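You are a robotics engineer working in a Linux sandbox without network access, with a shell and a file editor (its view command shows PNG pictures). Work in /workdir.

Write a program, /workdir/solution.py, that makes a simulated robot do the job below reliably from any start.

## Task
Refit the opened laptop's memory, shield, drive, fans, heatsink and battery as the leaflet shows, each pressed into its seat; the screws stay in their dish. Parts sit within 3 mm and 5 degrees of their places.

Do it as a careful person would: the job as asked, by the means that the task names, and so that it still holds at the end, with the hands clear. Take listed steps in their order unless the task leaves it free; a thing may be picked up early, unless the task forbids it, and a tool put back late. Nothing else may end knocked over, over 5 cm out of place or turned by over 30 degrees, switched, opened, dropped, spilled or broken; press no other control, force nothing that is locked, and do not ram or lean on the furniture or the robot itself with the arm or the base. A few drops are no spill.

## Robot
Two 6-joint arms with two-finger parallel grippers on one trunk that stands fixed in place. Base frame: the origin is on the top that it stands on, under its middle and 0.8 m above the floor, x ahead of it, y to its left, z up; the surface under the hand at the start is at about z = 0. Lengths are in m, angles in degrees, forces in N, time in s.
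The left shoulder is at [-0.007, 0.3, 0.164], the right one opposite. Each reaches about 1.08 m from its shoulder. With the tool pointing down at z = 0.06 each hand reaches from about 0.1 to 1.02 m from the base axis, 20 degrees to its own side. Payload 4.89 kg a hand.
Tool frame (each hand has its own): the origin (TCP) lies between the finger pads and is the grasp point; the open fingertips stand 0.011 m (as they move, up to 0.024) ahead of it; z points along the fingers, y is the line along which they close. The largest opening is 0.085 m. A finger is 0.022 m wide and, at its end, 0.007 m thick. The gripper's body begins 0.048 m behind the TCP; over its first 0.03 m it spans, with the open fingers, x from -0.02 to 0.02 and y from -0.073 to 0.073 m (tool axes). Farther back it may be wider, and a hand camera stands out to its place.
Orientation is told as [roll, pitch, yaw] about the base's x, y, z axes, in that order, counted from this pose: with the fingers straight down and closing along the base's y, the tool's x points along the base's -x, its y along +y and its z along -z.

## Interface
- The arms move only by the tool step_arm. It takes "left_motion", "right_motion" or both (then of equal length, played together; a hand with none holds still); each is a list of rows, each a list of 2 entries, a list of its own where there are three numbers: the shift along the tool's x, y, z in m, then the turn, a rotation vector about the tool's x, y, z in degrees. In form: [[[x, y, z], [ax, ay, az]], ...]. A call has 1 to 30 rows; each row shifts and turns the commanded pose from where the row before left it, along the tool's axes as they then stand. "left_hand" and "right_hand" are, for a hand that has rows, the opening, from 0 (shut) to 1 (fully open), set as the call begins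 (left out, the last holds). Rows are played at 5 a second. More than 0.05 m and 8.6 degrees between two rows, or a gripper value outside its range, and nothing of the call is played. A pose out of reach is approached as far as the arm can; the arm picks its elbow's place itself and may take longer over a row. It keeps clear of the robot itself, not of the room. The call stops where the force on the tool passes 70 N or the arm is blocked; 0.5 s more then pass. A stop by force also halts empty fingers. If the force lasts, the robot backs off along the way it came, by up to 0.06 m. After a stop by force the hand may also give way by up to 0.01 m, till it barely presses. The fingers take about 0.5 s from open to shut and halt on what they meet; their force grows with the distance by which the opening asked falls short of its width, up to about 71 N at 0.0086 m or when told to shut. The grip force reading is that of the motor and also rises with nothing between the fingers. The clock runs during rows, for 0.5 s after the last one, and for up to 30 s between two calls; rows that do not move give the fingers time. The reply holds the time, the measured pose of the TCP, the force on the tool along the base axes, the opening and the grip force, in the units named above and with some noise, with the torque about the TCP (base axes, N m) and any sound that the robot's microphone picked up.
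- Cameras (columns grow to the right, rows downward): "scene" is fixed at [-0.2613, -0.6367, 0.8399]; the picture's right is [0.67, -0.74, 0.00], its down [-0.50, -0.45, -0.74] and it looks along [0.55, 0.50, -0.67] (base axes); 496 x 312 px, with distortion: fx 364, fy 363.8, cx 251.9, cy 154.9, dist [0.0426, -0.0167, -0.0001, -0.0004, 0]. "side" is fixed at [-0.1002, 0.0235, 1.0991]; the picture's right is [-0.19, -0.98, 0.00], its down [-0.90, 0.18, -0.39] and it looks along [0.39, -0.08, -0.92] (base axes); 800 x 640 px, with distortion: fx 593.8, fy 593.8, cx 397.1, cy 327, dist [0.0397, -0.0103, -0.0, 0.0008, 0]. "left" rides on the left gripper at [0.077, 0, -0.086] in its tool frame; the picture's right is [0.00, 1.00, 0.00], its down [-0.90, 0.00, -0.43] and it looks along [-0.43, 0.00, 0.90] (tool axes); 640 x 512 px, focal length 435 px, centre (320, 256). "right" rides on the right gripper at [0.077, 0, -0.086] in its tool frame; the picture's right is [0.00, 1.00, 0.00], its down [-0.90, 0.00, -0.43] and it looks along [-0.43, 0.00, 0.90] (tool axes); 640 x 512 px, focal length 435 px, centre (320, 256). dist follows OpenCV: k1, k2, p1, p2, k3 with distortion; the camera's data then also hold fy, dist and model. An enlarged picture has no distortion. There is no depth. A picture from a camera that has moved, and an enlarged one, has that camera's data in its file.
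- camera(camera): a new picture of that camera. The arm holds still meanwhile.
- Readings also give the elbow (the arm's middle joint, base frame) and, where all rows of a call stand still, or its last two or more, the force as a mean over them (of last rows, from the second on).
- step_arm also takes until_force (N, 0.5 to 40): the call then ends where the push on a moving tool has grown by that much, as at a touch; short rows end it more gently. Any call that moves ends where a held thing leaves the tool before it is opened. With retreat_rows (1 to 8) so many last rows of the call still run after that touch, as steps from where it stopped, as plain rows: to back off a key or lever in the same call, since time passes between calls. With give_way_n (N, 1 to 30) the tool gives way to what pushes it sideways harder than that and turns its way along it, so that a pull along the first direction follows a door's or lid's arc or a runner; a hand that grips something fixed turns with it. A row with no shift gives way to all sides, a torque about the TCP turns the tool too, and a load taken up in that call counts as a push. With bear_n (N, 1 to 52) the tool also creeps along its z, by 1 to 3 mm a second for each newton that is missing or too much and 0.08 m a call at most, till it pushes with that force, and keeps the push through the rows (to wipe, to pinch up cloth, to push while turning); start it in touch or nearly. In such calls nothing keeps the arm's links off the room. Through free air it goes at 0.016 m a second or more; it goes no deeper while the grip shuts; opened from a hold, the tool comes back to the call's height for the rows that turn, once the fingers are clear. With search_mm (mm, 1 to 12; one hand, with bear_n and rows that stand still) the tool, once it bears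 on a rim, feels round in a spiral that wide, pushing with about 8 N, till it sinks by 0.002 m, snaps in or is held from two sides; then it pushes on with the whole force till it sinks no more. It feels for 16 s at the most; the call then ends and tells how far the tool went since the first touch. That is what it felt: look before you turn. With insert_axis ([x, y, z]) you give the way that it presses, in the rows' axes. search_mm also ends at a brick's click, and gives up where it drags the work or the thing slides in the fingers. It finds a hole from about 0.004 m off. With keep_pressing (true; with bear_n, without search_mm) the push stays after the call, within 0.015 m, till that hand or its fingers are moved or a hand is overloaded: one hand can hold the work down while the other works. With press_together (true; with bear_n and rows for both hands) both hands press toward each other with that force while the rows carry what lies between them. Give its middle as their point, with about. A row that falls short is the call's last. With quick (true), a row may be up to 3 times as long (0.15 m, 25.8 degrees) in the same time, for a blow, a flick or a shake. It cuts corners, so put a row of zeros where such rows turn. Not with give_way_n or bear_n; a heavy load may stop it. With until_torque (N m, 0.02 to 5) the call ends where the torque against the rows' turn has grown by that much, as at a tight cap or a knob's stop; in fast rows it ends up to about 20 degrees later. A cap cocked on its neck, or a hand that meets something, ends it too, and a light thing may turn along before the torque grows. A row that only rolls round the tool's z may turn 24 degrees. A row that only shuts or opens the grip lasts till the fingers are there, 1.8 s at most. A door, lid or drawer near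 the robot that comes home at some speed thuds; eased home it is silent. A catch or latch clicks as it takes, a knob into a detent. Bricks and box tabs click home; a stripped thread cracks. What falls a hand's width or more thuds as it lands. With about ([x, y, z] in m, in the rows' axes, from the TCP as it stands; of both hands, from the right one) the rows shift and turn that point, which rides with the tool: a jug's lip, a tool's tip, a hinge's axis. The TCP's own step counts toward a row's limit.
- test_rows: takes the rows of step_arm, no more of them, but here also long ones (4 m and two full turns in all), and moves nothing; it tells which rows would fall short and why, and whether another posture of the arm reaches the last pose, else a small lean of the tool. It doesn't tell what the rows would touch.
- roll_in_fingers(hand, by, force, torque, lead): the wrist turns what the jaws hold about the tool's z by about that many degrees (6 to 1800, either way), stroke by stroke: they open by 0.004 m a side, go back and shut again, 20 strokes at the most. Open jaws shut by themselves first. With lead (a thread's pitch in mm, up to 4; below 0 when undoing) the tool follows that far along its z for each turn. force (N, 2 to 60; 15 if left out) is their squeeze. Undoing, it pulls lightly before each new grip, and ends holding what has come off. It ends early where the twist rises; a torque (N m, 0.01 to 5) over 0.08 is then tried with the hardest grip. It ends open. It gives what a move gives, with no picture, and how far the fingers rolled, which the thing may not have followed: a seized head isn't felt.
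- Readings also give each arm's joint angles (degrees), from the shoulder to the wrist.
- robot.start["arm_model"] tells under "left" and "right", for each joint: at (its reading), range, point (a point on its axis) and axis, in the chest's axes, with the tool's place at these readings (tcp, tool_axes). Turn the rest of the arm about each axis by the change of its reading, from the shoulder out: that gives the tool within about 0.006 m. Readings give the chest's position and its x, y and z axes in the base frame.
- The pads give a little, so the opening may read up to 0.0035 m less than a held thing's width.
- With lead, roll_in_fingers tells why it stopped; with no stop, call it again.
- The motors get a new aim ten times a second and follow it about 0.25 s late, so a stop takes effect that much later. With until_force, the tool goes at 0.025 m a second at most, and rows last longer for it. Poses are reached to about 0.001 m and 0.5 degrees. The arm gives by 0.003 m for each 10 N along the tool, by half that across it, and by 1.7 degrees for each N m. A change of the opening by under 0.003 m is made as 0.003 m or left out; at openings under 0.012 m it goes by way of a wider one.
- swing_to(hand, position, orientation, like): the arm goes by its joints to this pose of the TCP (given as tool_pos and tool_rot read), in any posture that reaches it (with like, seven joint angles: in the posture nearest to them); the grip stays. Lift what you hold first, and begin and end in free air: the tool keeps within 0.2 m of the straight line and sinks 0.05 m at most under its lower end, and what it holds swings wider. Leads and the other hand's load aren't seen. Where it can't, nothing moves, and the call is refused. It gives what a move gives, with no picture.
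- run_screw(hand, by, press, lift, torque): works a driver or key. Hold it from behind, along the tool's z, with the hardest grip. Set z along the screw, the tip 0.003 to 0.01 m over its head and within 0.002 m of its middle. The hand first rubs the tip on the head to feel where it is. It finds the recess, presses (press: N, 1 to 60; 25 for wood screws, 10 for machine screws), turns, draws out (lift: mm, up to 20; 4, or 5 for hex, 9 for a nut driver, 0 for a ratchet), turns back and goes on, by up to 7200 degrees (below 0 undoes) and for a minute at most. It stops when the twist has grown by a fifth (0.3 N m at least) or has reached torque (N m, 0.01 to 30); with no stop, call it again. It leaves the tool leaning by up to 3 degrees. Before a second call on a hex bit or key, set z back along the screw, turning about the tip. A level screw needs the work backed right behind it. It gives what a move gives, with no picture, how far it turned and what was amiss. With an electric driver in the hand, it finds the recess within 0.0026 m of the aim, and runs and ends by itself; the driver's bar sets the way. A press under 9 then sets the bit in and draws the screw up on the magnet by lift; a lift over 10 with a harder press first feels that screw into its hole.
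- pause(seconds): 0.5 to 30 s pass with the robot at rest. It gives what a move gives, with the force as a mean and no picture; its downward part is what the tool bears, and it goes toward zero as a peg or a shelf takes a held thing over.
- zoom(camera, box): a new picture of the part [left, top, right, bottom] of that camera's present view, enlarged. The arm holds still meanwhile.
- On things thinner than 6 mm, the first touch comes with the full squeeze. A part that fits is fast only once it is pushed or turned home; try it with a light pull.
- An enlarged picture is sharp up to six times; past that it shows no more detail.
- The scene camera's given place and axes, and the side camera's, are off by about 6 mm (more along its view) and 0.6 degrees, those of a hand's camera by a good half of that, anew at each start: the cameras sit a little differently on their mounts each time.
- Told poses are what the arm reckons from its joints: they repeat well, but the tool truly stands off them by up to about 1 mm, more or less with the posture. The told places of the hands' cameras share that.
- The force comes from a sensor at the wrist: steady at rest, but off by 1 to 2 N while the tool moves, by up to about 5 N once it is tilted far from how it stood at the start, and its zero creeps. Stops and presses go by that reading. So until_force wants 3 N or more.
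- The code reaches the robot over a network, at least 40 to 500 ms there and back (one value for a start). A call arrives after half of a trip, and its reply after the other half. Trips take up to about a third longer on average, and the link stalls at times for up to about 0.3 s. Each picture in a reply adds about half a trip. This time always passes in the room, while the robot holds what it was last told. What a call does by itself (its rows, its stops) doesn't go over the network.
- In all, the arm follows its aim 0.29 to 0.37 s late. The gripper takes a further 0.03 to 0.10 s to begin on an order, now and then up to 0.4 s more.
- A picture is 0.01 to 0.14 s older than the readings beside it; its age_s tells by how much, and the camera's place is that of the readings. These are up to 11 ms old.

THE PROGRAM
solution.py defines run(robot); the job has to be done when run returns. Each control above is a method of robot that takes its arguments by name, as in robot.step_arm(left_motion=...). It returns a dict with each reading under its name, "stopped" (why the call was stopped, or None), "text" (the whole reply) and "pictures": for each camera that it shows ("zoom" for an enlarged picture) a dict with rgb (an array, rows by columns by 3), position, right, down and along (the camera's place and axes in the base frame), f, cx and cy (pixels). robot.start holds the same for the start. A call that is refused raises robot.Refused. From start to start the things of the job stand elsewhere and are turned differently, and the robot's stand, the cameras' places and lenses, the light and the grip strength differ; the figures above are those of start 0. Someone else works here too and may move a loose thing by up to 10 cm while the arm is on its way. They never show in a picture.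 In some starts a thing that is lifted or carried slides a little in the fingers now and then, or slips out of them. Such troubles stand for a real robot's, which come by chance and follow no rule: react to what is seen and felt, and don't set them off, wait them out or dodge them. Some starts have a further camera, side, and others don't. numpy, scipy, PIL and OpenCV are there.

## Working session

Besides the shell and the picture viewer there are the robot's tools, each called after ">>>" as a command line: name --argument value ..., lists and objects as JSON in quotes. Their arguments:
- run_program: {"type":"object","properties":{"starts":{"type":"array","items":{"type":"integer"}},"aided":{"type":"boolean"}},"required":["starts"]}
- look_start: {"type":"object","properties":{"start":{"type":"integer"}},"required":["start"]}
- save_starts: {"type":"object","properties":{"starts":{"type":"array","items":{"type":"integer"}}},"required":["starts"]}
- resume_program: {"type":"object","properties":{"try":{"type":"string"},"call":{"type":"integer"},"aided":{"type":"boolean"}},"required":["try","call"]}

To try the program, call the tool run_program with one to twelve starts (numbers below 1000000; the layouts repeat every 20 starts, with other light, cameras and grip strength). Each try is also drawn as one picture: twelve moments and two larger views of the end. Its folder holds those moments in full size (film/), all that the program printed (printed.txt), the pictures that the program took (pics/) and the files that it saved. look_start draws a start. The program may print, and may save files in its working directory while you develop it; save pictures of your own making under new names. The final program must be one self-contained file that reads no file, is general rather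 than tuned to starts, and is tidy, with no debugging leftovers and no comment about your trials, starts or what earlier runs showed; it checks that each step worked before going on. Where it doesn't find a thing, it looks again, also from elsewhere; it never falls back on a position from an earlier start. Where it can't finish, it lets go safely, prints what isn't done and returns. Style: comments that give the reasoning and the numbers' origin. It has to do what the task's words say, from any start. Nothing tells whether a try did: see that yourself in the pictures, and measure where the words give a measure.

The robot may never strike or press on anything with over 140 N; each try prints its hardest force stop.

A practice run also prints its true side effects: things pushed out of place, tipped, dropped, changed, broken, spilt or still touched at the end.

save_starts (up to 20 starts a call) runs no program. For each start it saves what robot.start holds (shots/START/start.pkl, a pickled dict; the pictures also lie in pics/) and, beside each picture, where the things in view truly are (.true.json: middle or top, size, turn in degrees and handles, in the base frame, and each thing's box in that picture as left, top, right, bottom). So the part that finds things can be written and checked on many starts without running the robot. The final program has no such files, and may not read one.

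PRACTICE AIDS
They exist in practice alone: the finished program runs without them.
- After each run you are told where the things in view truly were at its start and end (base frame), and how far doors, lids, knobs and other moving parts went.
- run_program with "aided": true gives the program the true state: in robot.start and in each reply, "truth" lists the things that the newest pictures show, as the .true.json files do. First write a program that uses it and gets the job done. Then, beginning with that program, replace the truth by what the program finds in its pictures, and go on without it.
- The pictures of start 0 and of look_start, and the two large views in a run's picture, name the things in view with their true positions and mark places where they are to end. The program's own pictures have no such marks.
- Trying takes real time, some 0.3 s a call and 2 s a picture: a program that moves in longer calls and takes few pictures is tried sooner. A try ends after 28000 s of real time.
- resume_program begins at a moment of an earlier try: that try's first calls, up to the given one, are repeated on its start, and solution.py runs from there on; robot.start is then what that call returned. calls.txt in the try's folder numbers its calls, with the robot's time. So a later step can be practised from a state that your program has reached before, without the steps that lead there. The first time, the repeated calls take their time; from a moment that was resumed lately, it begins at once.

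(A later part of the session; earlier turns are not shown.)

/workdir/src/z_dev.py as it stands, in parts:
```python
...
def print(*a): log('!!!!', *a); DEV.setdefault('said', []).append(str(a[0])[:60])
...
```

```bash
cd /workdir && sed -n 430,490p src/e_job.py && cat src/c_vision.py && cat src/z_dev.py && cat mk.sh goon.py last.sh lg.sh res.py
```

```text
            self.press(part, end, [force])
        fast = self.push_home(part)
        if self.snapped():
            return True
        before = len(self.link.sounds)
        if 'pop' in self.link.sounds[self.hushed:]:
            for other in part.beside:
                self.places[other] = self.laptop @ self.seated[other]
                fast &= self.push_home(other)
        return fast and ('pop' not in self.link.sounds[before:] or self.push_home(part))

    def refit(self, part):
        """Looks, does what the part's place calls for, and looks again, until it is fast in its seat."""
        fast, forces = False, []
        for _ in range(16):
            try:
                views, offset = self.inspect(part)
                miss = part.miss(offset)
                if fast and miss < 0.003:
                    self.seated[part], self.hushed = part.seat @ offset, len(self.link.sounds)
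                    return
                fast = False
                if miss < 0.002 and forces:
                    fast = self.fasten(part, forces.pop(0))
                elif miss < 0.012 and part.slides:
                    forces = [20]
                    self.slide(part)
                else:
                    arm, hold = self.plan_carry(part, self.places[part])
                    if hold is None:
                        raise Trouble(f'neither hand reaches both the {part.name} and its seat')
                    if arm is self.arm:
                        forces = [20, 40] if len(part.ends) else [20]
                        self.place(part, self.pick(part, hold, views))
            except Trouble as trouble:
                print(f'{part.name}: {trouble}')
                self.recover(part)
        raise Trouble(f'the {part.name} is not seated')

    def begin(self):
        for arm in self.arms:
            arm.draw_back()
        self.arms[1].park()
        self.find_laptop()


def run(robot):
    job = Job(robot)
    job.begin()
    for part in PARTS:
        job.refit(part)
# ---------------------------------------------------------------- seeing

class View:
    """A picture from a hand camera, in which drawings can be searched for and measured."""

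    def __init__(self, picture, mount, hand, width):
        self.rgb = cv2.GaussianBlur(picture['rgb'].astype(np.float32), (0, 0), 0.7)
        self.slopes = [cv2.Sobel(self.rgb, -1, *way, scale=1 / 8) for way in ((1, 0), (0, 1))]
        # Most of a picture is plain, so its lower quartile of slopes is the camera's grain.
        self.faint = max(1.0, 3 * np.percentile(np.hypot(*self.slopes).mean(2), 25))
        axes = np.stack([picture['right'], picture['down'], picture['along']], 1)
        self.told = frame(picture['position'], Rotation.from_matrix(axes).as_rotvec(degrees=True))
        self.mount = mount  # the camera's true place on the hand; shared, so calibrating mends old views too
        self.focal = picture['f']
        self.centre = np.array([picture['cx'], picture['cy']]) - 0.5
        self.clear = np.zeros(self.rgb.shape[:2], np.uint8)
        self.clear[3:-3, 3:-3] = 1
        for side in (-1, 1):
            finger = [(x, side * y, z) for x in (-0.012, 0.012) for y in (width / 2, width / 2 + 0.008)
                      for z in (-tip_ahead(width), 0.02)]
            knuckle = [(x, side * y, 0.025) for x in (-0.015, 0.015) for y in (0.4 * width, width / 2 + 0.045)]
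            self.block(self.clear, cv2.convexHull(np.float32(self.pixels(hand, finger + knuckle)))[:, 0])

    @property
    def camera(self):
        return self.told @ self.mount

    def pixels(self, pose, points):
        seen = carry(inverse(self.camera) @ pose, points)
        return self.centre + self.focal * seen[..., :2] / np.maximum(seen[..., 2:], 0.01)

    @staticmethod
    def block(mask, corners):
        corners = [np.int32(np.round(corners))]
        cv2.fillPoly(mask, corners, 0)
        cv2.polylines(mask, corners, True, 0, 7)

    def mask(self, covers):
        """The pixels that neither the fingers nor the (drawing, pose) pairs in covers hide."""
        mask = self.clear.copy()
        for drawing, pose in covers:
            self.block(mask, self.pixels(pose, drawing.outline))
        return mask

    @staticmethod
    def sample(image, pixels, how=cv2.INTER_LINEAR):
        return cv2.remap(image, np.float32(pixels), None, how)

    def colours(self, pose, x0, x1, y0, y1):
        """Red, green and blue at 49 spots of a patch (mm) on a thing's top."""
        spots = np.stack(np.broadcast_arrays(np.linspace(x0, x1, 7)[None], np.linspace(y0, y1, 7)[:, None], 0), -1)
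        return self.sample(self.rgb, self.pixels(pose, spots * MM)).reshape(-1, 3) + 1

    def search(self, drawing, guess, radius, turn, covers=(), count=1):
        """The likeliest poses within radius and turn of the guess, best first.

        The picture is laid flat at the thing's height, and its edge directions are correlated with the
        drawing's. Clutter has no favourite direction and sums to nothing, whatever the light.
        """
        pixel = (self.camera[2, 3] - guess[2, 3]) / self.focal
        cell = max(pixel, np.clip(radius / 8, drawing.size / 120, max(drawing.size / 40, 0.002)))
        half, span, fine = int(drawing.size / cell) + 2, int(radius / cell) + 1, round(cell / pixel)
        cells = 2 * (half + span) + 1
        axis = ((np.arange(cells * fine) + 0.5) / fine - cells / 2) * cell
        grid = np.stack(np.broadcast_arrays(axis[None], axis[:, None], np.median(drawing.points[:, 2])), -1)
        pixels = self.pixels(level(guess[:3, 3]), grid)
        flat = self.sample(self.rgb, pixels)
        slope = cv2.Sobel(flat, -1, 1, 0, scale=1 / 8) + 1j * cv2.Sobel(flat, -1, 0, 1, scale=1 / 8)
        power = (abs(slope) ** 2).mean(2) + (2 * self.faint) ** 2
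        maps = np.dstack([slope.mean(2) / np.sqrt(power), (slope ** 2).mean(2) / power]).view(np.float32)
        maps *= self.sample(self.mask(covers), pixels, cv2.INTER_NEAREST)[..., None]
        maps = cv2.GaussianBlur(cv2.resize(maps, (cells, cells), interpolation=cv2.INTER_AREA), (0, 0), 0.6)
        size = [fft.next_fast_len(cells)] * 2
        spectra = fft.fft2(maps.view(np.complex64).transpose(2, 0, 1), size)

        steps = int(np.radians(turn) * drawing.size / (1.5 * cell)) + 1
        yaws = np.linspace(-turn, turn, 2 * steps + 1)
        best, best_yaw = np.zeros((2, 2 * span + 1, 2 * span + 1))
        for yaw in yaws:
            axes = (level((0, 0, 0), yaw) @ guess)[:3, :3]
            spots = np.round(drawing.points @ axes[:2].T / cell).astype(int) + half
            outward = drawing.normals @ (axes[0] + 1j * axes[1])
            wanted = np.c_[-drawing.tones * outward, (drawing.tones == 0) * outward ** 2]
            pattern = np.zeros((2, 2 * half + 1, 2 * half + 1), np.complex64)
            np.add.at(pattern, (slice(None), spots[:, 1], spots[:, 0]), wanted.T)
            score = fft.ifft2((spectra * fft.fft2(pattern, size).conj()).sum(0)).real[:2 * span + 1, :2 * span + 1]
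            best_yaw[score > best] = yaw
            best = np.maximum(best, score)

        poses = []
        while len(poses) < count and best.max() > 0:
            row, column = np.unravel_index(best.argmax(), best.shape)
            pose = level((0, 0, 0), best_yaw[row, column]) @ guess
            pose[:3, 3] = guess[:3, 3] + cell * np.array([column - span, row - span, 0])
            # A wide search is coarse, too coarse to start a fit from.
            poses += self.search(drawing, pose, 2 * cell, 2 * (yaws[1] - yaws[0]), covers) if span > 16 else [pose]
            cv2.circle(best, (int(column), int(row)), 8, 0, -1)
        return poses

    def anywhere(self, drawing, height, count):
        """The likeliest poses in the whole picture, for a thing at about this height."""
        eye, way = self.camera[:3, 3], self.camera[:3, :3] @ [0, -0.2, 1]
        return self.search(drawing, level(eye + way * (height - eye[2]) / way[2]), 0.75 * eye[2], 180, count=count)

    def match(self, drawing, pose, reach, mask):
        """Looks across each drawn edge, reach pixels either way, for the edge in the picture.

        Gives the drawn points in sight, where each is seen, the way across it, and which were found.
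        """
        points = drawing.points.copy()
        eye = (inverse(pose) @ self.camera)[:3, 3]
        # Where a side wall faces the camera, the outline that shows is its lower edge.
        points[:, 2] -= drawing.walls * (((eye - points) * drawing.normals).sum(1) > 0)
        pixels = self.pixels(pose, points)
        sight = self.sample(mask, pixels[None], cv2.INTER_NEAREST)[0] > 0
        points, pixels, tones = points[sight], pixels[sight], drawing.tones[sight, None]
        if not sight.any():
            return points, pixels, pixels, sight[sight]
        along = self.pixels(pose, points + MM * np.cross(UP, drawing.normals[sight])) - pixels
        along /= np.linalg.norm(along, axis=1, keepdims=True)
        across = along[:, ::-1] * [-1, 1]
        offsets = np.arange(-reach - 1., reach + 2)
        rungs = pixels[:, None] + offsets[:, None] * across[:, None]
        slopes = np.stack([sum(self.sample(image, rungs + k * along[:, None], cv2.INTER_CUBIC) for k in (-2, 0, 2))
                           for image in self.slopes], -1) / 3
        rise, crosswise = (np.einsum('nkcd,nd->nkc', slopes, way) for way in (across, along))
        strength = np.where(tones, -tones * rise.mean(2), np.sqrt((rise ** 2).mean(2)))
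        before, here, after = strength[:, :-2], strength[:, 1:-1], strength[:, 2:]
        peaks = (here > before) & (here >= after) & (here > self.faint + 2 * abs(crosswise[:, 1:-1]).mean(2))
        merit = peaks * np.sqrt(abs(here)) * np.exp(-(offsets[1:-1] / (reach + 1)) ** 2)
        pick = np.arange(len(points)), merit.argmax(1)
        bend = np.minimum(before - 2 * here + after, -1e-6)[pick]
        shift = offsets[1:-1][pick[1]] + np.clip(0.5 * (before - after)[pick] / bend, -0.5, 0.5)
        return points, pixels + shift[:, None] * across, across, merit[pick] > 0


def fit(drawing, guess, views, covers=(), play=(0.002, 1.), whole=0.2):
    """Refines a pose by least squares over the edges; gives it with the share of them that fit.

    play is how far height (m) and tilt (degrees) are expected to differ from the guess. A few edges fit
    anywhere, so the share is counted out of at least the part whole of the drawing, in sight or not.
    """
    spread = [0.02, 0.02, play[0], play[1], play[1], 20.]
    masks = [view.mask(covers) for view in views]

    def posed(x):
        return guess @ frame(*np.split(x * spread, 2))

    def misses(x):
        pose = posed(x)
        return np.concatenate([((view.pixels(pose, points) - seen) * across).sum(1)[found]
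                               for view, (points, seen, across, found) in zip(views, matches)])

    def costs(x):
        # Stray edges count less and less; neighbouring points err together, so ten count as one.
        miss = misses(x) / (0.3 * reach)
        return np.r_[miss / (1 + miss ** 2) ** 0.4 / np.sqrt(10), x]

    x = np.zeros(6)
    for reach in (6, 4, 3, 2, 2):
        matches = [view.match(drawing, posed(x), reach, mask) for view, mask in zip(views, masks)]
        x = least_squares(costs, x, method='lm', max_nfev=50).x
    in_sight = sum(len(match[0]) for match in matches)
    return posed(x), (abs(misses(x)) < 1).sum() / max(in_sight, whole * len(drawing.points) * len(views))


def locate(drawing, guess, views, radius, turn, covers=(), **options):
    """The best fit near the guess, and its share: from the guess itself and from what a search turns up."""
    starts = [guess] + views[-1].search(drawing, guess, radius, turn, covers, count=2)
    found = [fit(drawing, start, views, covers, **options) for start in starts]
    # Long straight edges fit all along their length, so the guess is left only for something clearly better.
    return max(found, key=lambda item: item[1] + 0.02 * (item is found[0]))




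# ======================================================================== development only
import pickle, time as _time, traceback
np.set_printoptions(precision=2, suppress=True, linewidth=170)
DEV = dict(n=0, link=None, shots={}, states={}, cpu=0)
NAMES = {id(v): k for k, v in list(globals().items()) if isinstance(v, Drawing)}
def ps(T): return 'None' if T is None else '(%.2f %.2f %.2f | %.2f %.2f %.2f)' % (*T[:3, 3] * 1000, *turn_of(T))
import builtins
def log(*a):
    with open('log.txt', 'a') as f: builtins.print('%3d %6.1f' % (DEV['n'], DEV['link'].now['time_s'] if DEV['link'] else 0), *a, file=f)
def print(*a): log('!!!!', *a); DEV.setdefault('said', []).append(str(a[0])[:60])
def _wrap(owner, name, after):
    old = getattr(owner, name) if not isinstance(owner, dict) else owner[name]
    def new(*a, **k):
        r = old(*a, **k); after(r, *a, **k); return r
    if isinstance(owner, dict): owner[name] = new
    else: setattr(owner, name, new)
def _call(r, link, name, **k):
    if DEV.get('job'): DEV['states'][DEV['n']] = snapshot(DEV['job'])
    DEV['n'] += 1; DEV['link'] = link; DEV['truth'] = r.get('truth') or DEV.get('truth')
    notes = [l[:90] for l in r['text'].split('\n') if l.startswith(('heard', 'stopped'))]
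    if name == 'step_arm':
        h = 'left' if 'left_motion' in k else 'right'
        if notes or 'bear_n' in k or 'until_force' in k or (h + '_hand' in k and not np.any(k[h + '_motion'])):
            T = leaning(r[h + '_tool_pos'], *r[h + '_tool_rot'][::-1])
            log('   ', h, {x: round(v, 3) for x, v in k.items() if isinstance(v, (int, float))}, 'tip', carry(T, -UP * tip_ahead(r[h + '_grip_width'])) * 1000, r[h + '_tool_rot'],
                'F', r[h + '_contact_force'], 'w', r[h + '_grip_width'], r[h + '_grasp_force'], [n[:22] + n[30:62] if n.startswith('stopped in') else n for n in notes] or '')
    if name == 'camera':
        DEV['pic'] = r['pictures'][k['camera']]
_wrap(Link, 'call', _call)
_wrap(Job, '__init__', lambda r, job, robot: DEV.update(job=job, link=job.link))
BY = {p.name: p for p in PARTS}
def snapshot(job):
    return pickle.dumps(dict(laptop=job.laptop, places={p.name: T for p, T in job.places.items()}, seated={p.name: T for p, T in job.seated.items()},
        sounds=list(job.link.sounds), hushed=job.hushed, arm=job.arm.name, arms={a.name: (a.mount, a.calibrated) for a in job.arms}))
def restore(robot, state, n):
    robot.start.setdefault('arm_model', {h: dict(point=[[0.06, y, -0.1639]]) for h, y in (('left', 0.42), ('right', -0.42))})
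    job, s = Job(robot), pickle.loads(state); DEV['n'] = n
    job.laptop = s['laptop']; job.places = {BY[k]: T for k, T in s['places'].items()}; job.seated = {BY[k]: T for k, T in s['seated'].items()}
    job.link.sounds += s.get('sounds', ['snap'] * len(job.seated)); DEV['ns'] = len(job.link.sounds); job.hushed = s.get('hushed', len(job.seated))
    for a in job.arms:
        a.mount[:], a.calibrated = s['arms'][a.name]
        if a.name == s['arm']: job.arm = a
    return job
def truth(*names):
    for t in DEV['truth'] or []:
        if any(n in t['name'] for n in names) and 'blue' not in t['name']: log('   TRUE', t['name'], t['centre'], t.get('yaw'), t.get('tilt'), t.get('foot_top_z'))
def _look(v, arm):
    v.n = DEV['n']
    DEV['shots'][v.n] = dict(jpg=cv2.imencode('.png', DEV['pic']['rgb'])[1], cam={k: x for k, x in DEV['pic'].items() if k != 'rgb'}, arm=arm.name, hand=arm.pose, width=arm.width, mount=arm.mount.copy(), truth=DEV['truth'], fits=[])
_wrap(Arm, 'look', _look)
def _locate(r, drawing, guess, views, radius, turn, covers=(), **k):
    log('  locate', NAMES[id(drawing)], [v.n for v in views], ps(r[0]), '%.2f' % r[1], 'moved', ps(inverse(guess) @ r[0]))
    for v in views: DEV['shots'][v.n]['fits'].append(dict(name=NAMES[id(drawing)], pose=r[0], share=r[1], guess=guess, views=[v.n for v in views], covers=[(NAMES[id(d)], T) for d, T in covers], options=k, radius=radius, turn=turn))
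_wrap(globals(), 'locate', _locate)
_wrap(Bench, 'spot_laptop', lambda r, job, v: log('  spot laptop', v.n, ps(r)))
_wrap(Bench, 'spot_part', lambda r, job, part, v: log('  spot', part.name, v.n, ps(r)))
_wrap(Arm, 'push', lambda r, arm, f: DEV.setdefault('pushes', []).append('%d:%.2f%s' % (f, DEV['job'].height() * 1000, '' if DEV.get('ns', 0) == len(arm.link.sounds) else str(arm.link.sounds[DEV.get('ns', 0):]))) or DEV.update(ns=len(arm.link.sounds)))
_wrap(Job, 'touch', lambda r, job, part, spot: DEV.update(pushes=['t:%.2f%s' % (job.height() * 1000, job.link.sounds[DEV.get('ns', 0):] or '')], ns=len(job.link.sounds)))
_wrap(Job, 'press', lambda r, job, part, spot, forces: log('PRESSED', part.name, '%.0f' % (spot[1] * 1000), 'proud %.2f' % (r[1] * 1000), job.arm.name, job.arm.read('tool_rot')[1], *DEV['pushes'], job.link.sounds[DEV['ns']:] or ''))
_wrap(Bench, 'calibrate', lambda r, job, g: log('calibrated', r, job.arm.name, ps(job.arm.mount), 'laptop', ps(job.laptop)))
_wrap(Job, 'sight_both', lambda r, job, part, held: log(' offset', part.name, ps(job.offset(part, job.arm.pose @ r)), 'held', ps(r)))
_wrap(Job, 'inspect', lambda r, job, part: (log(' INSPECT', part.name, job.arm.name, ps(r[1])), truth(TRUE[part.name])))
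_wrap(Job, 'refit', lambda r, job, part: log('==== SEATED', part.name, ps(inverse(part.seat) @ job.seated[part])))
TRUE = {'memory': 'memory module', 'drive': 'teal ssd', 'shield': 'shield', 'brown fan': 'brown cool', 'black fan': 'black cool', 'heatsink': 'heatsink', 'battery': 'laptop battery'}
for _n in ('slide', 'pick', 'place'):
    def _pre(old, n=_n):
        def new(job, part, *a): log('>>', n, part.name); return old(job, part, *a)
        return new
    setattr(Job, _n, _pre(getattr(Job, _n)))
def peek(job, name, point, yaw, lean, dist=0.14, k=3):
    arm = job.arm; P = carry(job.laptop, np.multiply(point, MM))
    pose = leaning((0, 0, 0), yaw, lean); pose[:3, 3] = P - carry(pose, CAMERA + dist * np.array([0.24, 0, -0.97]))
    if not arm.reaches(pose): log('peek out of reach', name); return
    arm.travel(pose, 0.06, OPEN); v = arm.look(); u = v.pixels(np.eye(4), P)
    box = [int(u[0] - 320 / k), int(u[1] - 256 / k), int(u[0] + 320 / k), int(u[1] + 256 / k)]
    cv2.imwrite('z_%s.png' % name, job.link.call('zoom', camera=arm.name, box=box)['pictures']['zoom']['rgb'][..., ::-1])
def probe(job, point, yaw=0, forces=(8,), back=True):
    arm = job.arm; goal = level(carry(job.laptop, np.multiply(point, MM)) + UP * tip_ahead(0), yaw_of(job.laptop) + yaw)
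    arm.travel(raised(goal, 0.02), 0.06, 0); arm.descend(raised(goal, 0.006)); arm.lower(0.012); z = [arm.tip[2] * 1000]; h = len(job.link.sounds)
    done = []
    for f in forces:
        arm.push(f) if f <= 52 else arm.rows([arm.row(-UP * MM)] * 4 + [STILL] * 4); z.append(arm.tip[2] * 1000); z.append('F%.0f' % arm.read('contact_force')[2]); new = job.link.sounds[h:]; z += new; h = len(job.link.sounds)
        if new[-1:] == ['snap']: break
        done.append(f)
    for f in [x for x in done[::-1] if x < 50] + [2]:
        arm.push(f); z.append(arm.tip[2] * 1000); z += job.link.sounds[h:]; h = len(job.link.sounds)
    arm.shift(UP * 0.02, 0.005); log('PROBE', point, ['%.2f' % x if not isinstance(x, str) else x for x in z], job.link.sounds[h:])
def drag(job, point, ways, yaw=0, force=6):
    arm = job.arm; goal = level(carry(job.laptop, np.multiply(point, MM)) + UP * tip_ahead(0), yaw_of(job.laptop) + yaw)
    arm.travel(raised(goal, 0.02), 0.06, 0); arm.descend(raised(goal, 0.006)); arm.lower(0.012); t0 = arm.tip; out = []
    for w in [(0, 0)] + ways + [None]:
        if w is None: arm.push(2)
        else: arm.rows([arm.row(np.multiply((*w, 0), MM))] + [STILL] * 3, **arm.bearing(force))
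        d = (arm.tip - t0) * 1000; F = arm.read('contact_force'); out.append('%.1f,%.1f z%.2f F%.1f,%.1f,%.0f' % (d[0], d[1], arm.tip[2] * 1000, *F))
    arm.shift(UP * 0.02, 0.005); log('PROBE drag', point, ' | '.join(out))
def pinch(job, spot, width, ways, force=4, z=0.014):
    arm = job.arm; P = flat(job.places[BY['heatsink']]); p = carry(P, np.multiply((*spot, 0), MM)); p[2] = z + tip_ahead(width * MM)
    goal = level(p, yaw_of(P) + 90)
    arm.travel(raised(goal, 0.02), 0.06, (width + 5) * MM); arm.descend(raised(goal, 0.006)); arm.descend(goal); arm.fingers((width - 3) * MM); t0 = arm.tip; out = ['w %.1f g %.0f off %s' % (arm.width * 1000, arm.read('grasp_force'), (arm.pose - goal)[:3, 3] * 1000)]
    for w in [(0, 0)] + ways + [None]:
        if w is None: arm.push(1.5)
        else: arm.rows([arm.row(np.multiply((*w, 0), MM))] + [STILL] * 3, **arm.bearing(force))
        d = (arm.tip - t0) * 1000; F = arm.read('contact_force'); out.append('%.1f,%.1f z%.2f F%.1f,%.1f,%.0f' % (d[0], d[1], arm.tip[2] * 1000, *F))
    arm.fingers(arm.width + 0.003); arm.shift(UP * 0.02, 0.005); log('PROBE pinch', spot, ' | '.join(out))
def height(job, pts, yaw=0):
    arm = job.arm; out = []
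    for i, point in enumerate(pts):
        goal = level(carry(job.laptop, np.multiply((*point, 19), MM)) + UP * tip_ahead(0), yaw_of(job.laptop) + yaw)
        arm.travel(goal, 0.06, 0) if i == 0 else arm.move(goal, stride=0.015)
        arm.lower(0.014); t = carry(inverse(job.laptop), arm.tip) * 1000; out.append('%.0f,%.0f: %.1f' % (t[0], t[1], arm.tip[2] * 1000)); arm.shift(UP * (0.02 - arm.tip[2]))
    log('PROBE h', yaw, ' | '.join(out))
def tap(job, part, spot):
    job.touch(part, np.multiply(spot, MM)); h = job.height() * 1000; job.arm.shift(UP * 0.01); log('TAP', spot, '%.2f' % h, job.link.sounds[DEV['ns']:]); return h
def sweep(job, part, start, way, z, yaw=0):
    """start: fingertip middle in the seat's frame"""
    arm = job.arm; S = job.laptop @ part.seat; p = carry(S, np.multiply((*start, 0), MM)); p[2] = z * MM + tip_ahead(0)
    goal = level(p, yaw_of(S) + yaw); arm.travel(raised(goal, 0.012), 0.06, 0); arm.descend(goal); out = []
    for w in [(0, 0)] + way:
        arm.rows([arm.row(np.multiply((*w, 0)[:3], MM)), STILL, STILL]); t = carry(inverse(S), arm.tip) * 1000
        out.append('%.1f,%.1f z%.1f F%.1f,%.1f,%.1f' % (t[0], t[1], arm.tip[2] * 1000, *arm.read('contact_force')) + str(job.link.sounds[DEV['ns']:] or '')); DEV['ns'] = len(job.link.sounds)
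    arm.shift(UP * 0.015); log('SWEEP', ' | '.join(out))
_run = run
def run(robot):
    t = _time.time()
    try:
        globals().get('dev_run', _run)(robot)
    except Exception:
        log(traceback.format_exc(limit=-4)); builtins.print(traceback.format_exc(limit=0)[-150:])
    DEV['states'][DEV['n']] = snapshot(DEV['job'])
    pickle.dump(DEV['shots'], open('shots.pkl', 'wb')); pickle.dump(DEV['states'], open('states.pkl', 'wb'))
    job = DEV['job']
    builtins.print('real %.0f s; %d troubles; ' % (_time.time() - t, len(DEV.get('said', []))) + ''.join(x[0] for x in job.link.sounds), len(job.seated), 'seated')
def feelings(job, what):
    arm = job.arm; t = carry(inverse(job.laptop), arm.tip) * 1000
    log('   FEEL', what, 'tip %.2f %.2f %.2f' % tuple(t), arm.read('tool_rot'), 'F', arm.read('contact_force'), 'T', arm.read('torque'), job.link.sounds[DEV['ns']:] or ''); DEV['ns'] = len(job.link.sounds)
def landing(job, H, aim, high, low):
    arm = job.arm; views, off = job.inspect(H); _, hold = job.plan_carry(H, job.places[H]); held = job.pick(H, hold, views)
    start, seat = flat(arm.pose @ held), job.laptop @ H.seat
    for stop in [frame((min(0, seat[0, 3] - start[0, 3]), 0, 0)) @ start, raised(seat, 0.03)]: job.bring(H, held, stop, 0.02)
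    A = level((aim[0] * MM, aim[1] * MM, 0), aim[2])
    held = job.sight_both(H, held)
    arm.descend(raised(job.laptop @ H.seat @ A, high * MM) @ inverse(held)); held = job.sight_both(H, held)
    for rnd in range(2):
        goal = raised(job.laptop @ H.seat @ A, high * MM) @ inverse(held); out = []
        for i in range(12):
            e = inverse(A) @ job.offset(H, arm.pose @ held); p = carry(e, [(-0.03, 0, 0), (0.05, 0, 0), (0, 0.15, 0), (0, -0.15, 0)]) * 1000
            err = max(abs(p[0, 1]), abs(p[1, 1]), abs(p[2, 0]) / 2.5, abs(p[3, 0]) / 2.5); out.append('%.2f' % err)
            if err < 0.25: break
            sg = (-1) ** i
            arm.follow([raised(goal, 0.004) @ level((0.003 * sg, 0.003 * (-1) ** (i // 2), 0), 2 * sg), goal]); arm.settle(goal)
        log('   dither', *out)
        if i == 0 and rnd: break
        held = job.sight_both(H, held)
    if low < high: arm.lower((high - low) * MM)
    log('RELEASE', aim, high, low, ps(job.offset(H, arm.pose @ held)))
    job.places[H] = arm.pose @ held; job.let_go()
    job.inspect(H); tap(job, H, (18, 165, 0.3)); tap(job, H, (18, -161, 0.3))
def rub(job, part, spot, ways, force):
    arm = job.arm; job.touch(part, np.multiply(spot, MM)); t0 = arm.tip; out = ['t%.2f' % (t0[2] * 1000)]
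    def note(w=''):
        d = (arm.tip - t0) * 1000; out.append('%s %.1f,%.1f z%.2f F%.0f,%.0f,%.0f%s' % (w, d[0], d[1], arm.tip[2] * 1000, *arm.read('contact_force'), ''.join(x[0] for x in job.link.sounds[DEV['ns']:]))); DEV['ns'] = len(job.link.sounds)
    arm.push(force); note()
    for w in ways:
        arm.rows([arm.row(np.multiply((*w, 0), MM))] + [STILL] * 3, **arm.bearing(force)); note('%d%d' % w)
    for f in (force / 2, 2): arm.push(f); note()
    arm.shift(UP * 0.02, 0.005); log('RUB', spot, ' |'.join(out))
#!/bin/sh
# mk.sh            final program;  mk.sh dev [extra.py]  with logging
cd /workdir
cat src/a_head.py src/b_draw0.py src/b_draw1.py src/c_vision.py src/d_arm.py src/e_job.py > solution.py
[ -n "$1" ] && cat src/z_dev.py $2 >> solution.py
python3 -c "import solution"

def dev_run(robot):
    job = Job(robot); job.begin()
    for part in PARTS:
        try: job.refit(part)
        except Trouble as t: print(t)
#!/bin/sh
cd /workdir; date; for d in $(ls -d runs/$(ls runs | tail -1 | cut -c1-3)_*); do echo "== $d"; grep -v "  locate \|TRUE\| tip \[\|  spot${1:+\|$1}" $d/log.txt | sed 's/^ *\([0-9]*\) *[0-9.]* */\1 /; s/  */ /g' | cut -c1-${W:-260}; done
#!/bin/sh
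# lg.sh RUN_startS [from] [to] : the main lines of the log;  with V=1 also the moves
f=$(ls /workdir/runs/*$1/log.txt)
if [ -n "$V" ]; then pat="  locate "; else pat="  locate \|TRUE\| tip \[\| offset "; fi
( [ -n "$L" ] && cat $f || grep -v "$pat" $f; [ -z "$V" ] && grep "heard\|blocked" $f ) | sort -n -s -k1,1 | awk -v a=${2:-0} -v b=${3:-99999} '$1+0>=a && $1+0<=b' | sed 's/^ *\([0-9]*\) *[0-9.]* */\1 /; s/ROW[0-9]*he force on the tool changed by*/touch/; s/stopped in row [0-9]* (.\{0,8\}he force on the tool changed by*/touch/; s/  */ /g; s/{.until_force.: 3.5}/dn/' | cut -c1-170
# res.py RUN CALL < body : builds solution.py that goes on from that call with the job's state
import sys,pickle,glob,os,textwrap
r,call=sys.argv[1].split('_'),int(sys.argv[2]); d=glob.glob('/workdir/runs/%03d_start%s'%(int(r[0]),r[1] if r[1:] else '*'))[0]
st=pickle.load(open(d+'/states.pkl','rb'))[call]
open('/workdir/extra.py','w').write('\ndef dev_run(robot):\n    job = restore(robot, %r, %d); arm = job.arm\n'%(st,call)+textwrap.indent(sys.stdin.read(),'    '))
os.system('/workdir/mk.sh dev extra.py'); print(os.path.relpath(d,'/workdir'),call)
```

```bash
cd /workdir && cat src/b_draw0.py src/b_draw1.py; ls; ls runs | tail -30
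```

```text
# ---------------------------------------------------------------- drawings of the things

BRIGHT, DARK, EITHER = 1, -1, 0  # the inside of an edge against what lies outside it


def line(corners, z, tone=EITHER, wall=0., inset=0.):
    """Edge samples (mm) along corners that run anticlockwise round the inside; wall is the drop outside."""
    corners = np.c_[corners, np.full(len(corners), z)]
    rows = []
    for a, b in zip(corners, corners[1:]):
        length = np.linalg.norm(b - a)
        way = (b - a) / length
        outward = np.cross(way, UP)
        count = max(1, round((length - 2) / 1.5) + 1)
        for s in np.linspace(1, length - 1, count):  # 1.5 mm apart, and clear of the blurred corners
            rows.append([*(a + s * way - inset * outward), *outward, tone, wall])
    return rows


def box(x0, x1, y0, y1, z, tone=EITHER, wall=0.):
    return line([(x0, y0), (x1, y0), (x1, y1), (x0, y1), (x0, y0)], z, tone, wall)


def ring(x, y, r, z, tone=EITHER):
    angles = np.linspace(0, 2 * np.pi, max(12, round(4 * r)), endpoint=False)
    return [[x + r * c, y + r * s, z, c, s, 0, tone, 0] for c, s in zip(np.cos(angles), np.sin(angles))]


def fan(corners):
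    """A fan's dark housing, the paler top plate just inside that, and the hub."""
    return [line(corners, 0, DARK, 6), line(corners, 0, BRIGHT, inset=0.9), ring(0, 0, 13.1, -0.5, BRIGHT)]


class Drawing:
    """The edges by which a thing is known, and the outline of what it covers."""

    def __init__(self, edges, outline=None):
        rows = np.concatenate(edges)
        self.points, self.normals = rows[:, :3] * MM, rows[:, 3:6]
        self.tones, self.walls = rows[:, 6], rows[:, 7] * MM
        self.size = np.linalg.norm(self.points, axis=1).max()
        flat = cv2.convexHull(np.float32(rows[:, :2]))[:, 0] if outline is None else np.array(outline)
        self.outline = np.c_[flat, np.zeros(len(flat))] * MM


# All in mm, measured from pictures of the things themselves. The laptop's origin is on the bench under its
# middle, x from the hinges to the battery bay, y to the left. A part's origin is on its top face, and its axes
# are the laptop's once it is seated.
LAPTOP = Drawing([
    # memory bed and its pad, processors, a strip between them, the drive's socket
    box(-96.3, -53.3, -7.8, 67.5, 9.9, BRIGHT), box(-76.8, -60.9, -0.1, 59.8, 10, DARK),
    box(-41.9, -17.7, 14.1, 51.2, 9.7), box(-69.4, -42.2, -59.8, -32.7, 9.6),
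    box(-72.1, -39.7, -12.8, -11.5, 10.6, BRIGHT), box(-123, -99.8, 35.7, 40.6, 13.7, DARK, 4),
    # screw bosses and screws
    *(ring(x, y, 2.3, 12, BRIGHT) for x, y in (
        (-13.2, 58.7), (-10.2, 21.8), (-45.6, -5.5), (-27.7, -50.7), (-56.5, -79.4), (-76.4, -31),
        (-70.4, 130), (13.7, -140.6), (-8.4, -76.9), (-110.9, -44.4))),
    ring(13.8, 11.8, 4.3, 10.5, BRIGHT), ring(13.4, -63.9, 4.1, 10.6, BRIGHT), ring(-70.6, 109.5, 3.6, 10.4, BRIGHT),
    # chips and plugs
    box(-5.1, 2.4, 70.7, 78, 10.2, DARK), box(-3.4, 3.7, -34.4, -27.2, 10.2, DARK),
    box(-5.7, 0.7, -12.4, -6.5, 10.3, DARK), box(-19.7, -13.8, -70.7, -65.5, 10.2, DARK),
    box(-114.3, -107.1, 54.7, 62.1, 10.2, DARK), box(8.8, 15.1, 50.5, 68.5, 11.8, DARK, 2),
    box(1.1, 6.6, -71.8, -64.4, 11.7, DARK, 2),
    # ribbon cables
    line([(21, 17.1), (58, 16.5)], 8.8, BRIGHT), line([(58, 27.6), (21, 27.8)], 8.9, BRIGHT),
    line([(40.5, 88), (40.7, 155)], 8.3, BRIGHT), line([(34.4, 155), (34.1, 88)], 8.3, BRIGHT),
    line([(54.9, -159.5), (55, -87.4), (41, -88)], 8.7, BRIGHT), line([(30, -20.6), (61, -20.6)], 8.7, BRIGHT),
    # labels and brackets
    box(46.5, 58.6, -13.3, -1, 8.8, BRIGHT), box(82.4, 93.7, -162, -151.8, 8.5, BRIGHT),
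    box(77.7, 87.5, 11.3, 21.6, 8.7, BRIGHT), box(51.2, 61.4, -85.6, -64.7, 8, BRIGHT),
    box(-120.4, -108.6, -81.9, -65.5, 11.3, BRIGHT), box(-101.6, -98.3, 71.7, 97, 11.7, BRIGHT),
    box(16.5, 29.1, -163.8, -137.3, 9.6, BRIGHT), line([(32.6, 132), (32.1, 159.7), (19.6, 159.5)], 9.1, BRIGHT),
    box(63.3, 84.9, 160.6, 165.6, 11.4, BRIGHT), box(-111.7, -103.2, -100.2, -91.3, 12.5, BRIGHT),
    # the right hinge with its screws, and the corner beside it
    line([(-95.6, -121.2), (-112.8, -120.7), (-112.4, -155.2), (-101.9, -155), (-101.1, -136)], 11.1),
    ring(-107.1, -137.3, 1.9, 11.9, BRIGHT), ring(-104, -131.2, 1.5, 11.6, DARK), ring(-109.5, -144.1, 1.5, 11.6, DARK),
    box(-109.9, -105, -169.2, -164, 10.1, DARK), box(-100.2, -94.7, -139.1, -135.3, 11.2, BRIGHT),
    line([(-83, -175), (-83.1, -165.3), (-96, -165.3), (-96.1, -175)], 13.6),
    # where the green board meets the dark film and the fan bays
    line([(14.2, 98.6), (6.6, 91.3), (-0.5, 86.3), (-8.8, 82.9), (-5.6, 62.7), (3.2, 46), (4.1, -1), (-13.7, -1.8),
          (-14, -12.1), (-21, -11.3), (-26.1, -50.1), (-25.3, -77.4), (-13.4, -78.4), (-3.2, -81.4), (5, -86.6),
          (11.4, -93.7)], 9.9, BRIGHT),
    line([(-90.2, -155.8), (-91.6, -115.2), (-93.7, -38.1), (-98.1, -37.1), (-97.8, 33.2)], 9.9, BRIGHT),
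], outline=[(-127, -181), (127, -181), (127, 181), (-127, 181)])

MEMORY = Drawing([  # board, label, chip, contacts
    line([(-15, -33.8), (15, -33.8), (15, 33.8), (-15, 33.8)], 0, EITHER, 0.8), box(-3.6, 7.6, -14, 27, 0.9, BRIGHT),
    box(-3.9, 8.2, -29.7, -18, 0.8, DARK), box(-15, -12, -32.6, 32.6, 0, BRIGHT)])

DRIVE = Drawing([  # board, sticker, contacts, gilt notch
    box(-10.9, 10.9, -40, 40, 0, EITHER, 0.8), box(3.1, 8.5, -37.2, -31.9, 0, BRIGHT),
    line([(-9.5, 37.6), (10, 37.6)], 0, BRIGHT), line([(4, -40), (2.9, -37), (0, -35.8), (-2.9, -37), (-4, -40)], 0, BRIGHT)])

SHIELD = Drawing([  # can, printed mark
    box(-20.9, 20.9, -37, 37, 0, EITHER, 4), box(-20.8, 20.8, -36.9, 36.9, 0),
    line([(2, -8.7), (8, -9.7), (7.9, -5.4), (2.8, -4.2), (2, -8.7)], 0, DARK)])

BROWN_FAN = Drawing(fan([
    (32.9, 32.9), (-49.5, 31.2), (-50.2, 2.6), (-48.4, -9.2), (-43.7, -18.9), (-37.3, -26.7), (-28, -33),
    (-18.2, -36.2), (-7, -37.4), (4.3, -36.2), (14.8, -32.3), (23.7, -26.2), (29.7, -18.7), (33.2, -10.3),
    (34.1, -2.3), (32.7, 6.3), (29.6, 12.4)]))

BLACK_FAN = Drawing(fan([
    (31, -17.6), (33.9, -12.4), (35.1, -4.4), (34.7, 4.2), (32.5, 13.5), (26.8, 24.4), (19.8, 30.8), (7.7, 35.6),
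    (-4.5, 37.8), (-16.5, 36.8), (-28, 33.3), (-37.7, 26.7), (-45.1, 17.8), (-49.8, 7.8), (-51.2, -1.2),
    (-50.1, -10.9), (-50.4, -32), (32, -34.1)]))

HEATSINK = Drawing([
    # pipes and fins
    line([(-33.7, 164.1), (-40.6, 158.8), (-45.8, 151.4), (-48.5, 142), (-48.8, 109.8), (-46.4, 101.5), (-41.7, 94.1),
          (-9.4, 67.6)], -0.6, DARK, 1.5),
    line([(1, 72), (-35.1, 101.4), (-39, 109.7), (-38.8, 139.2)], -0.6, DARK, 1.5),
    line([(-52.7, -70), (-52, -140.2), (-47.7, -151.8), (-40.6, -160.3), (-32.6, -165.2)], -0.7, DARK, 1.5),
    line([(-32.7, -145.6), (-35.3, -139.3), (-36.4, -74.4), (-34.8, -69.9)], -0.4, DARK, 1.5),
    line([(-30.8, 151.6), (49, 153)], -0.3, DARK, 5), line([(56.3, 152.6), (56.5, 170.6)], 0.2, DARK),
    line([(55.2, -168), (55.2, -155)], 0.3, DARK),
    # the pipes' flat tops, which still show inside the dark laptop
    line([(8.5, 69.2), (10.2, -14.9), (8.8, -21.3), (4.6, -26.9), (-42.8, -55.2), (-48.7, -61.6), (-51.6, -70),
          (-51, -136.9), (-49, -146.8), (-41.7, -157.9), (-29.8, -165.6)], -0.6, BRIGHT),
    line([(-46.1, -85.5), (-46.3, -70.5), (-43.7, -63.5), (-38.9, -58.9), (7.7, -31), (13.2, -24.5), (15.8, -16.4),
          (14.3, 69.2)], -0.4, BRIGHT),
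    line([(-12.5, -49), (-35.3, -62), (-40.7, -67.4), (-42.6, -74.7), (-42.3, -85.5)], -0.5, BRIGHT),
    line([(-28.6, -150.4), (-34.2, -144.7), (-36.5, -137.1), (-37.5, -73.3), (-34.8, -67.5), (-9.9, -53.1)],
         -0.4, BRIGHT),
    line([(50.4, -162.9), (-23.1, -161.4)], -0.9, BRIGHT), line([(50.4, -154.3), (-23.1, -152.9)], -0.8, BRIGHT),
    line([(50.8, 171.7), (-22, 167.2)], 0.3, BRIGHT),
    # plates and spring arms
    line([(-7.3, 64.7), (-10.4, 55.5), (-8.7, 2)], -2.3, DARK, 0.5),
    line([(-4.2, -10.5), (-35, -11.7), (-35.2, -25.4)], -2.6, DARK, 0.5),
    line([(-42.6, -35.2), (-56.6, -35.5), (-55.9, -67.5)], -2.2, DARK, 0.5),
    line([(-14.9, -76.8), (-3.6, -61.9), (8.2, -53.8)], -1.6, DARK, 0.5),
    line([(12.9, -54), (13.3, -61.7), (29, -61.6), (29.6, -12.9), (21.8, -12.8)], -2.3, DARK, 0.5),
    line([(21.9, 0), (40.8, 0.6), (40.8, 47.4), (19.9, 46.5)], -2.3, DARK, 0.5),
    line([(19.7, 64.2), (19.2, 73.9), (2.8, 72.5)], -2.3, DARK, 0.5),
    # label, black pads, copper ring
    box(-48.6, -38.3, -137.6, -86.3, 0.7, BRIGHT), box(-6.5, -1.5, -17.5, -10.7, -1.9, DARK),
    box(-42.8, -37.5, 139.1, 145, 0, DARK), ring(27.6, 23.4, 3.5, -1, BRIGHT),
], outline=[(57, 176), (-34, 176), (-49, 145), (-49, 103), (-10, 66), (-11, -10), (-35, -11), (-57, -35), (-53, -145),
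            (-33, -178), (57, -178), (57, -146), (-35, -143), (-35, -72), (-19, -82), (12, -58), (30, -62), (30, 0),
            (41, 0), (41, 47), (20, 74), (1, 73), (-38, 106), (-38, 148), (57, 151)])

BATTERY = Drawing([  # body, label, plug
    box(-31, 31, -142, 142, 0, DARK, 6), box(-15.3, 15.1, -130.3, -93.5, 0, BRIGHT),
    box(-57.3, -52.9, 54.8, 70.8, -2.7, BRIGHT),
    # In the hand its ends are out of sight: the lead's white wire and the marks between the cells stand in for them.
    line([(-52, 61.5), (-42, 60.9), (-32, 58.7)], -1.8, BRIGHT), line([(-32, 60.9), (-42, 63.1), (-52, 63.7)], -1.8, BRIGHT),
    *(line([(x, y + side * 0.55), (x - side * 6, y + side * 0.55)], 0, DARK)
      for y in (-71, 71) for side in (-1, 1) for x in (side * 3 - 27.5, side * 3 + 27.5)),
], outline=[(31, 142), (-31, 142), (-31, 71), (-58, 71), (-58, 53), (-31, 53), (-31, -142), (31, -142)])


ba.py
ba_bat.pkl
ba_lap.pkl
ba_parts.pkl
dv.py
e1.py
e10.py
e11.py
e12.py
e13.py
e14.py
e2.py
e3.py
e4.py
e5.py
e6.py
e7.py
e8.py
e9.py
exp.py
extra.py
goon.py
hm.py
last.sh
lg.sh
log.txt
mk.sh
mk1.py
mk2.py
mk3.py
mont.py
olib.py
or2.py
pics
po.pkl
rb.py
res.py
rf.py
rf1.py
rf2.py
rf3.py
rf4.py
rf5.py
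rk.py
rm.py
runs
shots
solution.py
src
src_bak_0700
src_bak_1040
start0
sv.py
t1.py
t2.py
t3.py
t4.pkl
t4.py
t5.py
t6.py
t7.py
t8.py
tab.py
v
xlib.py
039_start12
040_start12
041_start12
042_start12
043_start12
044_start12
045_start12
046_start12
047_start12
048_start12
049_start12
050_start2
051_start2
052_start12
053_start12
054_start12
055_start12
056_start12
057_start0
057_start2
057_start6
058_start12
059_start12
060_start12
061_start12
062_start12
063_start12
064_start0
064_start2
064_start6
```

```bash
cd /workdir && ls v | head -80; ls pics | head; ls runs/064_start0 runs/064_start0/film; cat sv.py; grep -il leaflet runs/*/log.txt | head; find . -name "*leaf*" | head
```

```text
a.png
b.png
c.png
runs/064_start0:
calls.txt
film
film.png
log.txt
pics
printed.txt
shots.pkl
solution.py
states.pkl

runs/064_start0/film:
00_0s.png
01_54s.png
02_129s.png
03_202s.png
04_399s.png
05_614s.png
06_841s.png
07_1034s.png
08_1417s.png
09_1749s.png
10_2267s.png
11_2466s.png
# show views of a run with their fits:  sv.py run n1 n2 ... [-c crop] [-k scale]
import sys,pickle,glob,cv2,numpy as np
import dv
from dv import *
def load(run):
    r=str(run).split('_'); d=glob.glob('/workdir/runs/%03d_start%s'%(int(r[0]),r[1] if r[1:] else '*'))[0]; return pickle.load(open(d+'/shots.pkl','rb'))
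def view_of(s,mount=None):
    p=dict(s['cam']); p['rgb']=cv2.imdecode(s['jpg'],1)
    return View(p,s['mount'] if mount is None else mount,s['hand'],s['width'])
if __name__=='__main__':
    a=sys.argv[1:]; raw='-r' in a; crop='-c' in a; k=2
    if '-k' in a: k=float(a[a.index('-k')+1]); del a[a.index('-k'):a.index('-k')+2]
    a=[x for x in a if x[0]!='-']; S=load(a[0]); ims=[]
    for n in map(int,a[1:]):
        s=S[n]; v=view_of(s); im=cv2.resize(np.uint8(255*(cv2.imdecode(s['jpg'],1)/255)**0.75),None,fx=k,fy=k,interpolation=cv2.INTER_CUBIC)[...,::-1].copy()
        if not raw:
            for f in s['fits']:
                im=overlay(v,getattr(dv,f['name']),f['pose'],k,[(getattr(dv,d),T) for d,T in f['covers']],im)
        ims.append(im)
    mont(ims,'v/a.png',min(len(ims),2 if len(ims)<5 else 3),None,a[1:])
./runs/003_start4/x_leaf2.png
./runs/003_start4/x_leaf0.png
./runs/003_start4/x_leaf3.png
./runs/003_start4/x_leaf1.png
./runs/003_start4/x_leaf.png
./runs/004_start4/x_leafB1.png
./runs/004_start4/x_leafA2.png
./runs/004_start4/x_leafA0.png
./runs/004_start4/x_leafB3.png
./runs/004_start4/x_leafB2.png
```

```bash
cd /workdir && ls runs/003_start4/x_* runs/004_start4/x_*; python3 -c "
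import cv2,glob
for f in sorted(glob.glob('runs/00[34]_start4/x_leaf*')): print(f,cv2.imread(f).shape)"
```

```text
runs/003_start4/x_lap.png
runs/003_start4/x_leaf.png
runs/003_start4/x_leaf0.png
runs/003_start4/x_leaf1.png
runs/003_start4/x_leaf2.png
runs/003_start4/x_leaf3.png
runs/003_start4/x_rest.png
runs/004_start4/x_lap.png
runs/004_start4/x_lap00.png
runs/004_start4/x_lap01.png
runs/004_start4/x_lap02.png
runs/004_start4/x_lap03.png
runs/004_start4/x_lap10.png
runs/004_start4/x_lap11.png
runs/004_start4/x_lap12.png
runs/004_start4/x_lap13.png
runs/004_start4/x_lap20.png
runs/004_start4/x_lap21.png
runs/004_start4/x_lap22.png
runs/004_start4/x_lap23.png
runs/004_start4/x_leaf.png
runs/004_start4/x_leafA0.png
runs/004_start4/x_leafA1.png
runs/004_start4/x_leafA2.png
runs/004_start4/x_leafA3.png
runs/004_start4/x_leafB0.png
runs/004_start4/x_leafB1.png
runs/004_start4/x_leafB2.png
runs/004_start4/x_leafB3.png
runs/004_start4/x_left_fanbl.png
runs/004_start4/x_left_fanbr.png
runs/004_start4/x_left_hsL.png
runs/004_start4/x_left_hsM.png
runs/004_start4/x_left_hsR.png
runs/004_start4/x_left_mem.png
runs/004_start4/x_left_shield.png
runs/004_start4/x_left_ssd.png
runs/004_start4/x_near_fanbl.png
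runs/004_start4/x_near_fanbr.png
runs/004_start4/x_near_hsL.png
runs/004_start4/x_near_hsM.png
runs/004_start4/x_near_hsR.png
runs/004_start4/x_near_mem.png
runs/004_start4/x_near_shield.png
runs/004_start4/x_near_ssd.png
runs/004_start4/x_rest.png
runs/004_start4/x_rest_left.png
runs/004_start4/x_rest_near.png
runs/004_start4/x_top_fanbl.png
runs/004_start4/x_top_fanbr.png
runs/004_start4/x_top_hsL.png
runs/004_start4/x_top_hsM.png
runs/004_start4/x_top_hsR.png
runs/004_start4/x_top_mem.png
runs/004_start4/x_top_shield.png
runs/004_start4/x_top_ssd.png
runs/003_start4/x_leaf.png (512, 640, 3)
runs/003_start4/x_leaf0.png (512, 640, 3)
runs/003_start4/x_leaf1.png (512, 640, 3)
runs/003_start4/x_leaf2.png (512, 640, 3)
runs/003_start4/x_leaf3.png (512, 640, 3)
runs/004_start4/x_leaf.png (512, 640, 3)
runs/004_start4/x_leafA0.png (512, 640, 3)
runs/004_start4/x_leafA1.png (512, 640, 3)
runs/004_start4/x_leafA2.png (512, 640, 3)
runs/004_start4/x_leafA3.png (512, 640, 3)
runs/004_start4/x_leafB0.png (512, 640, 3)
runs/004_start4/x_leafB1.png (512, 640, 3)
runs/004_start4/x_leafB2.png (512, 640, 3)
runs/004_start4/x_leafB3.png (512, 640, 3)
```

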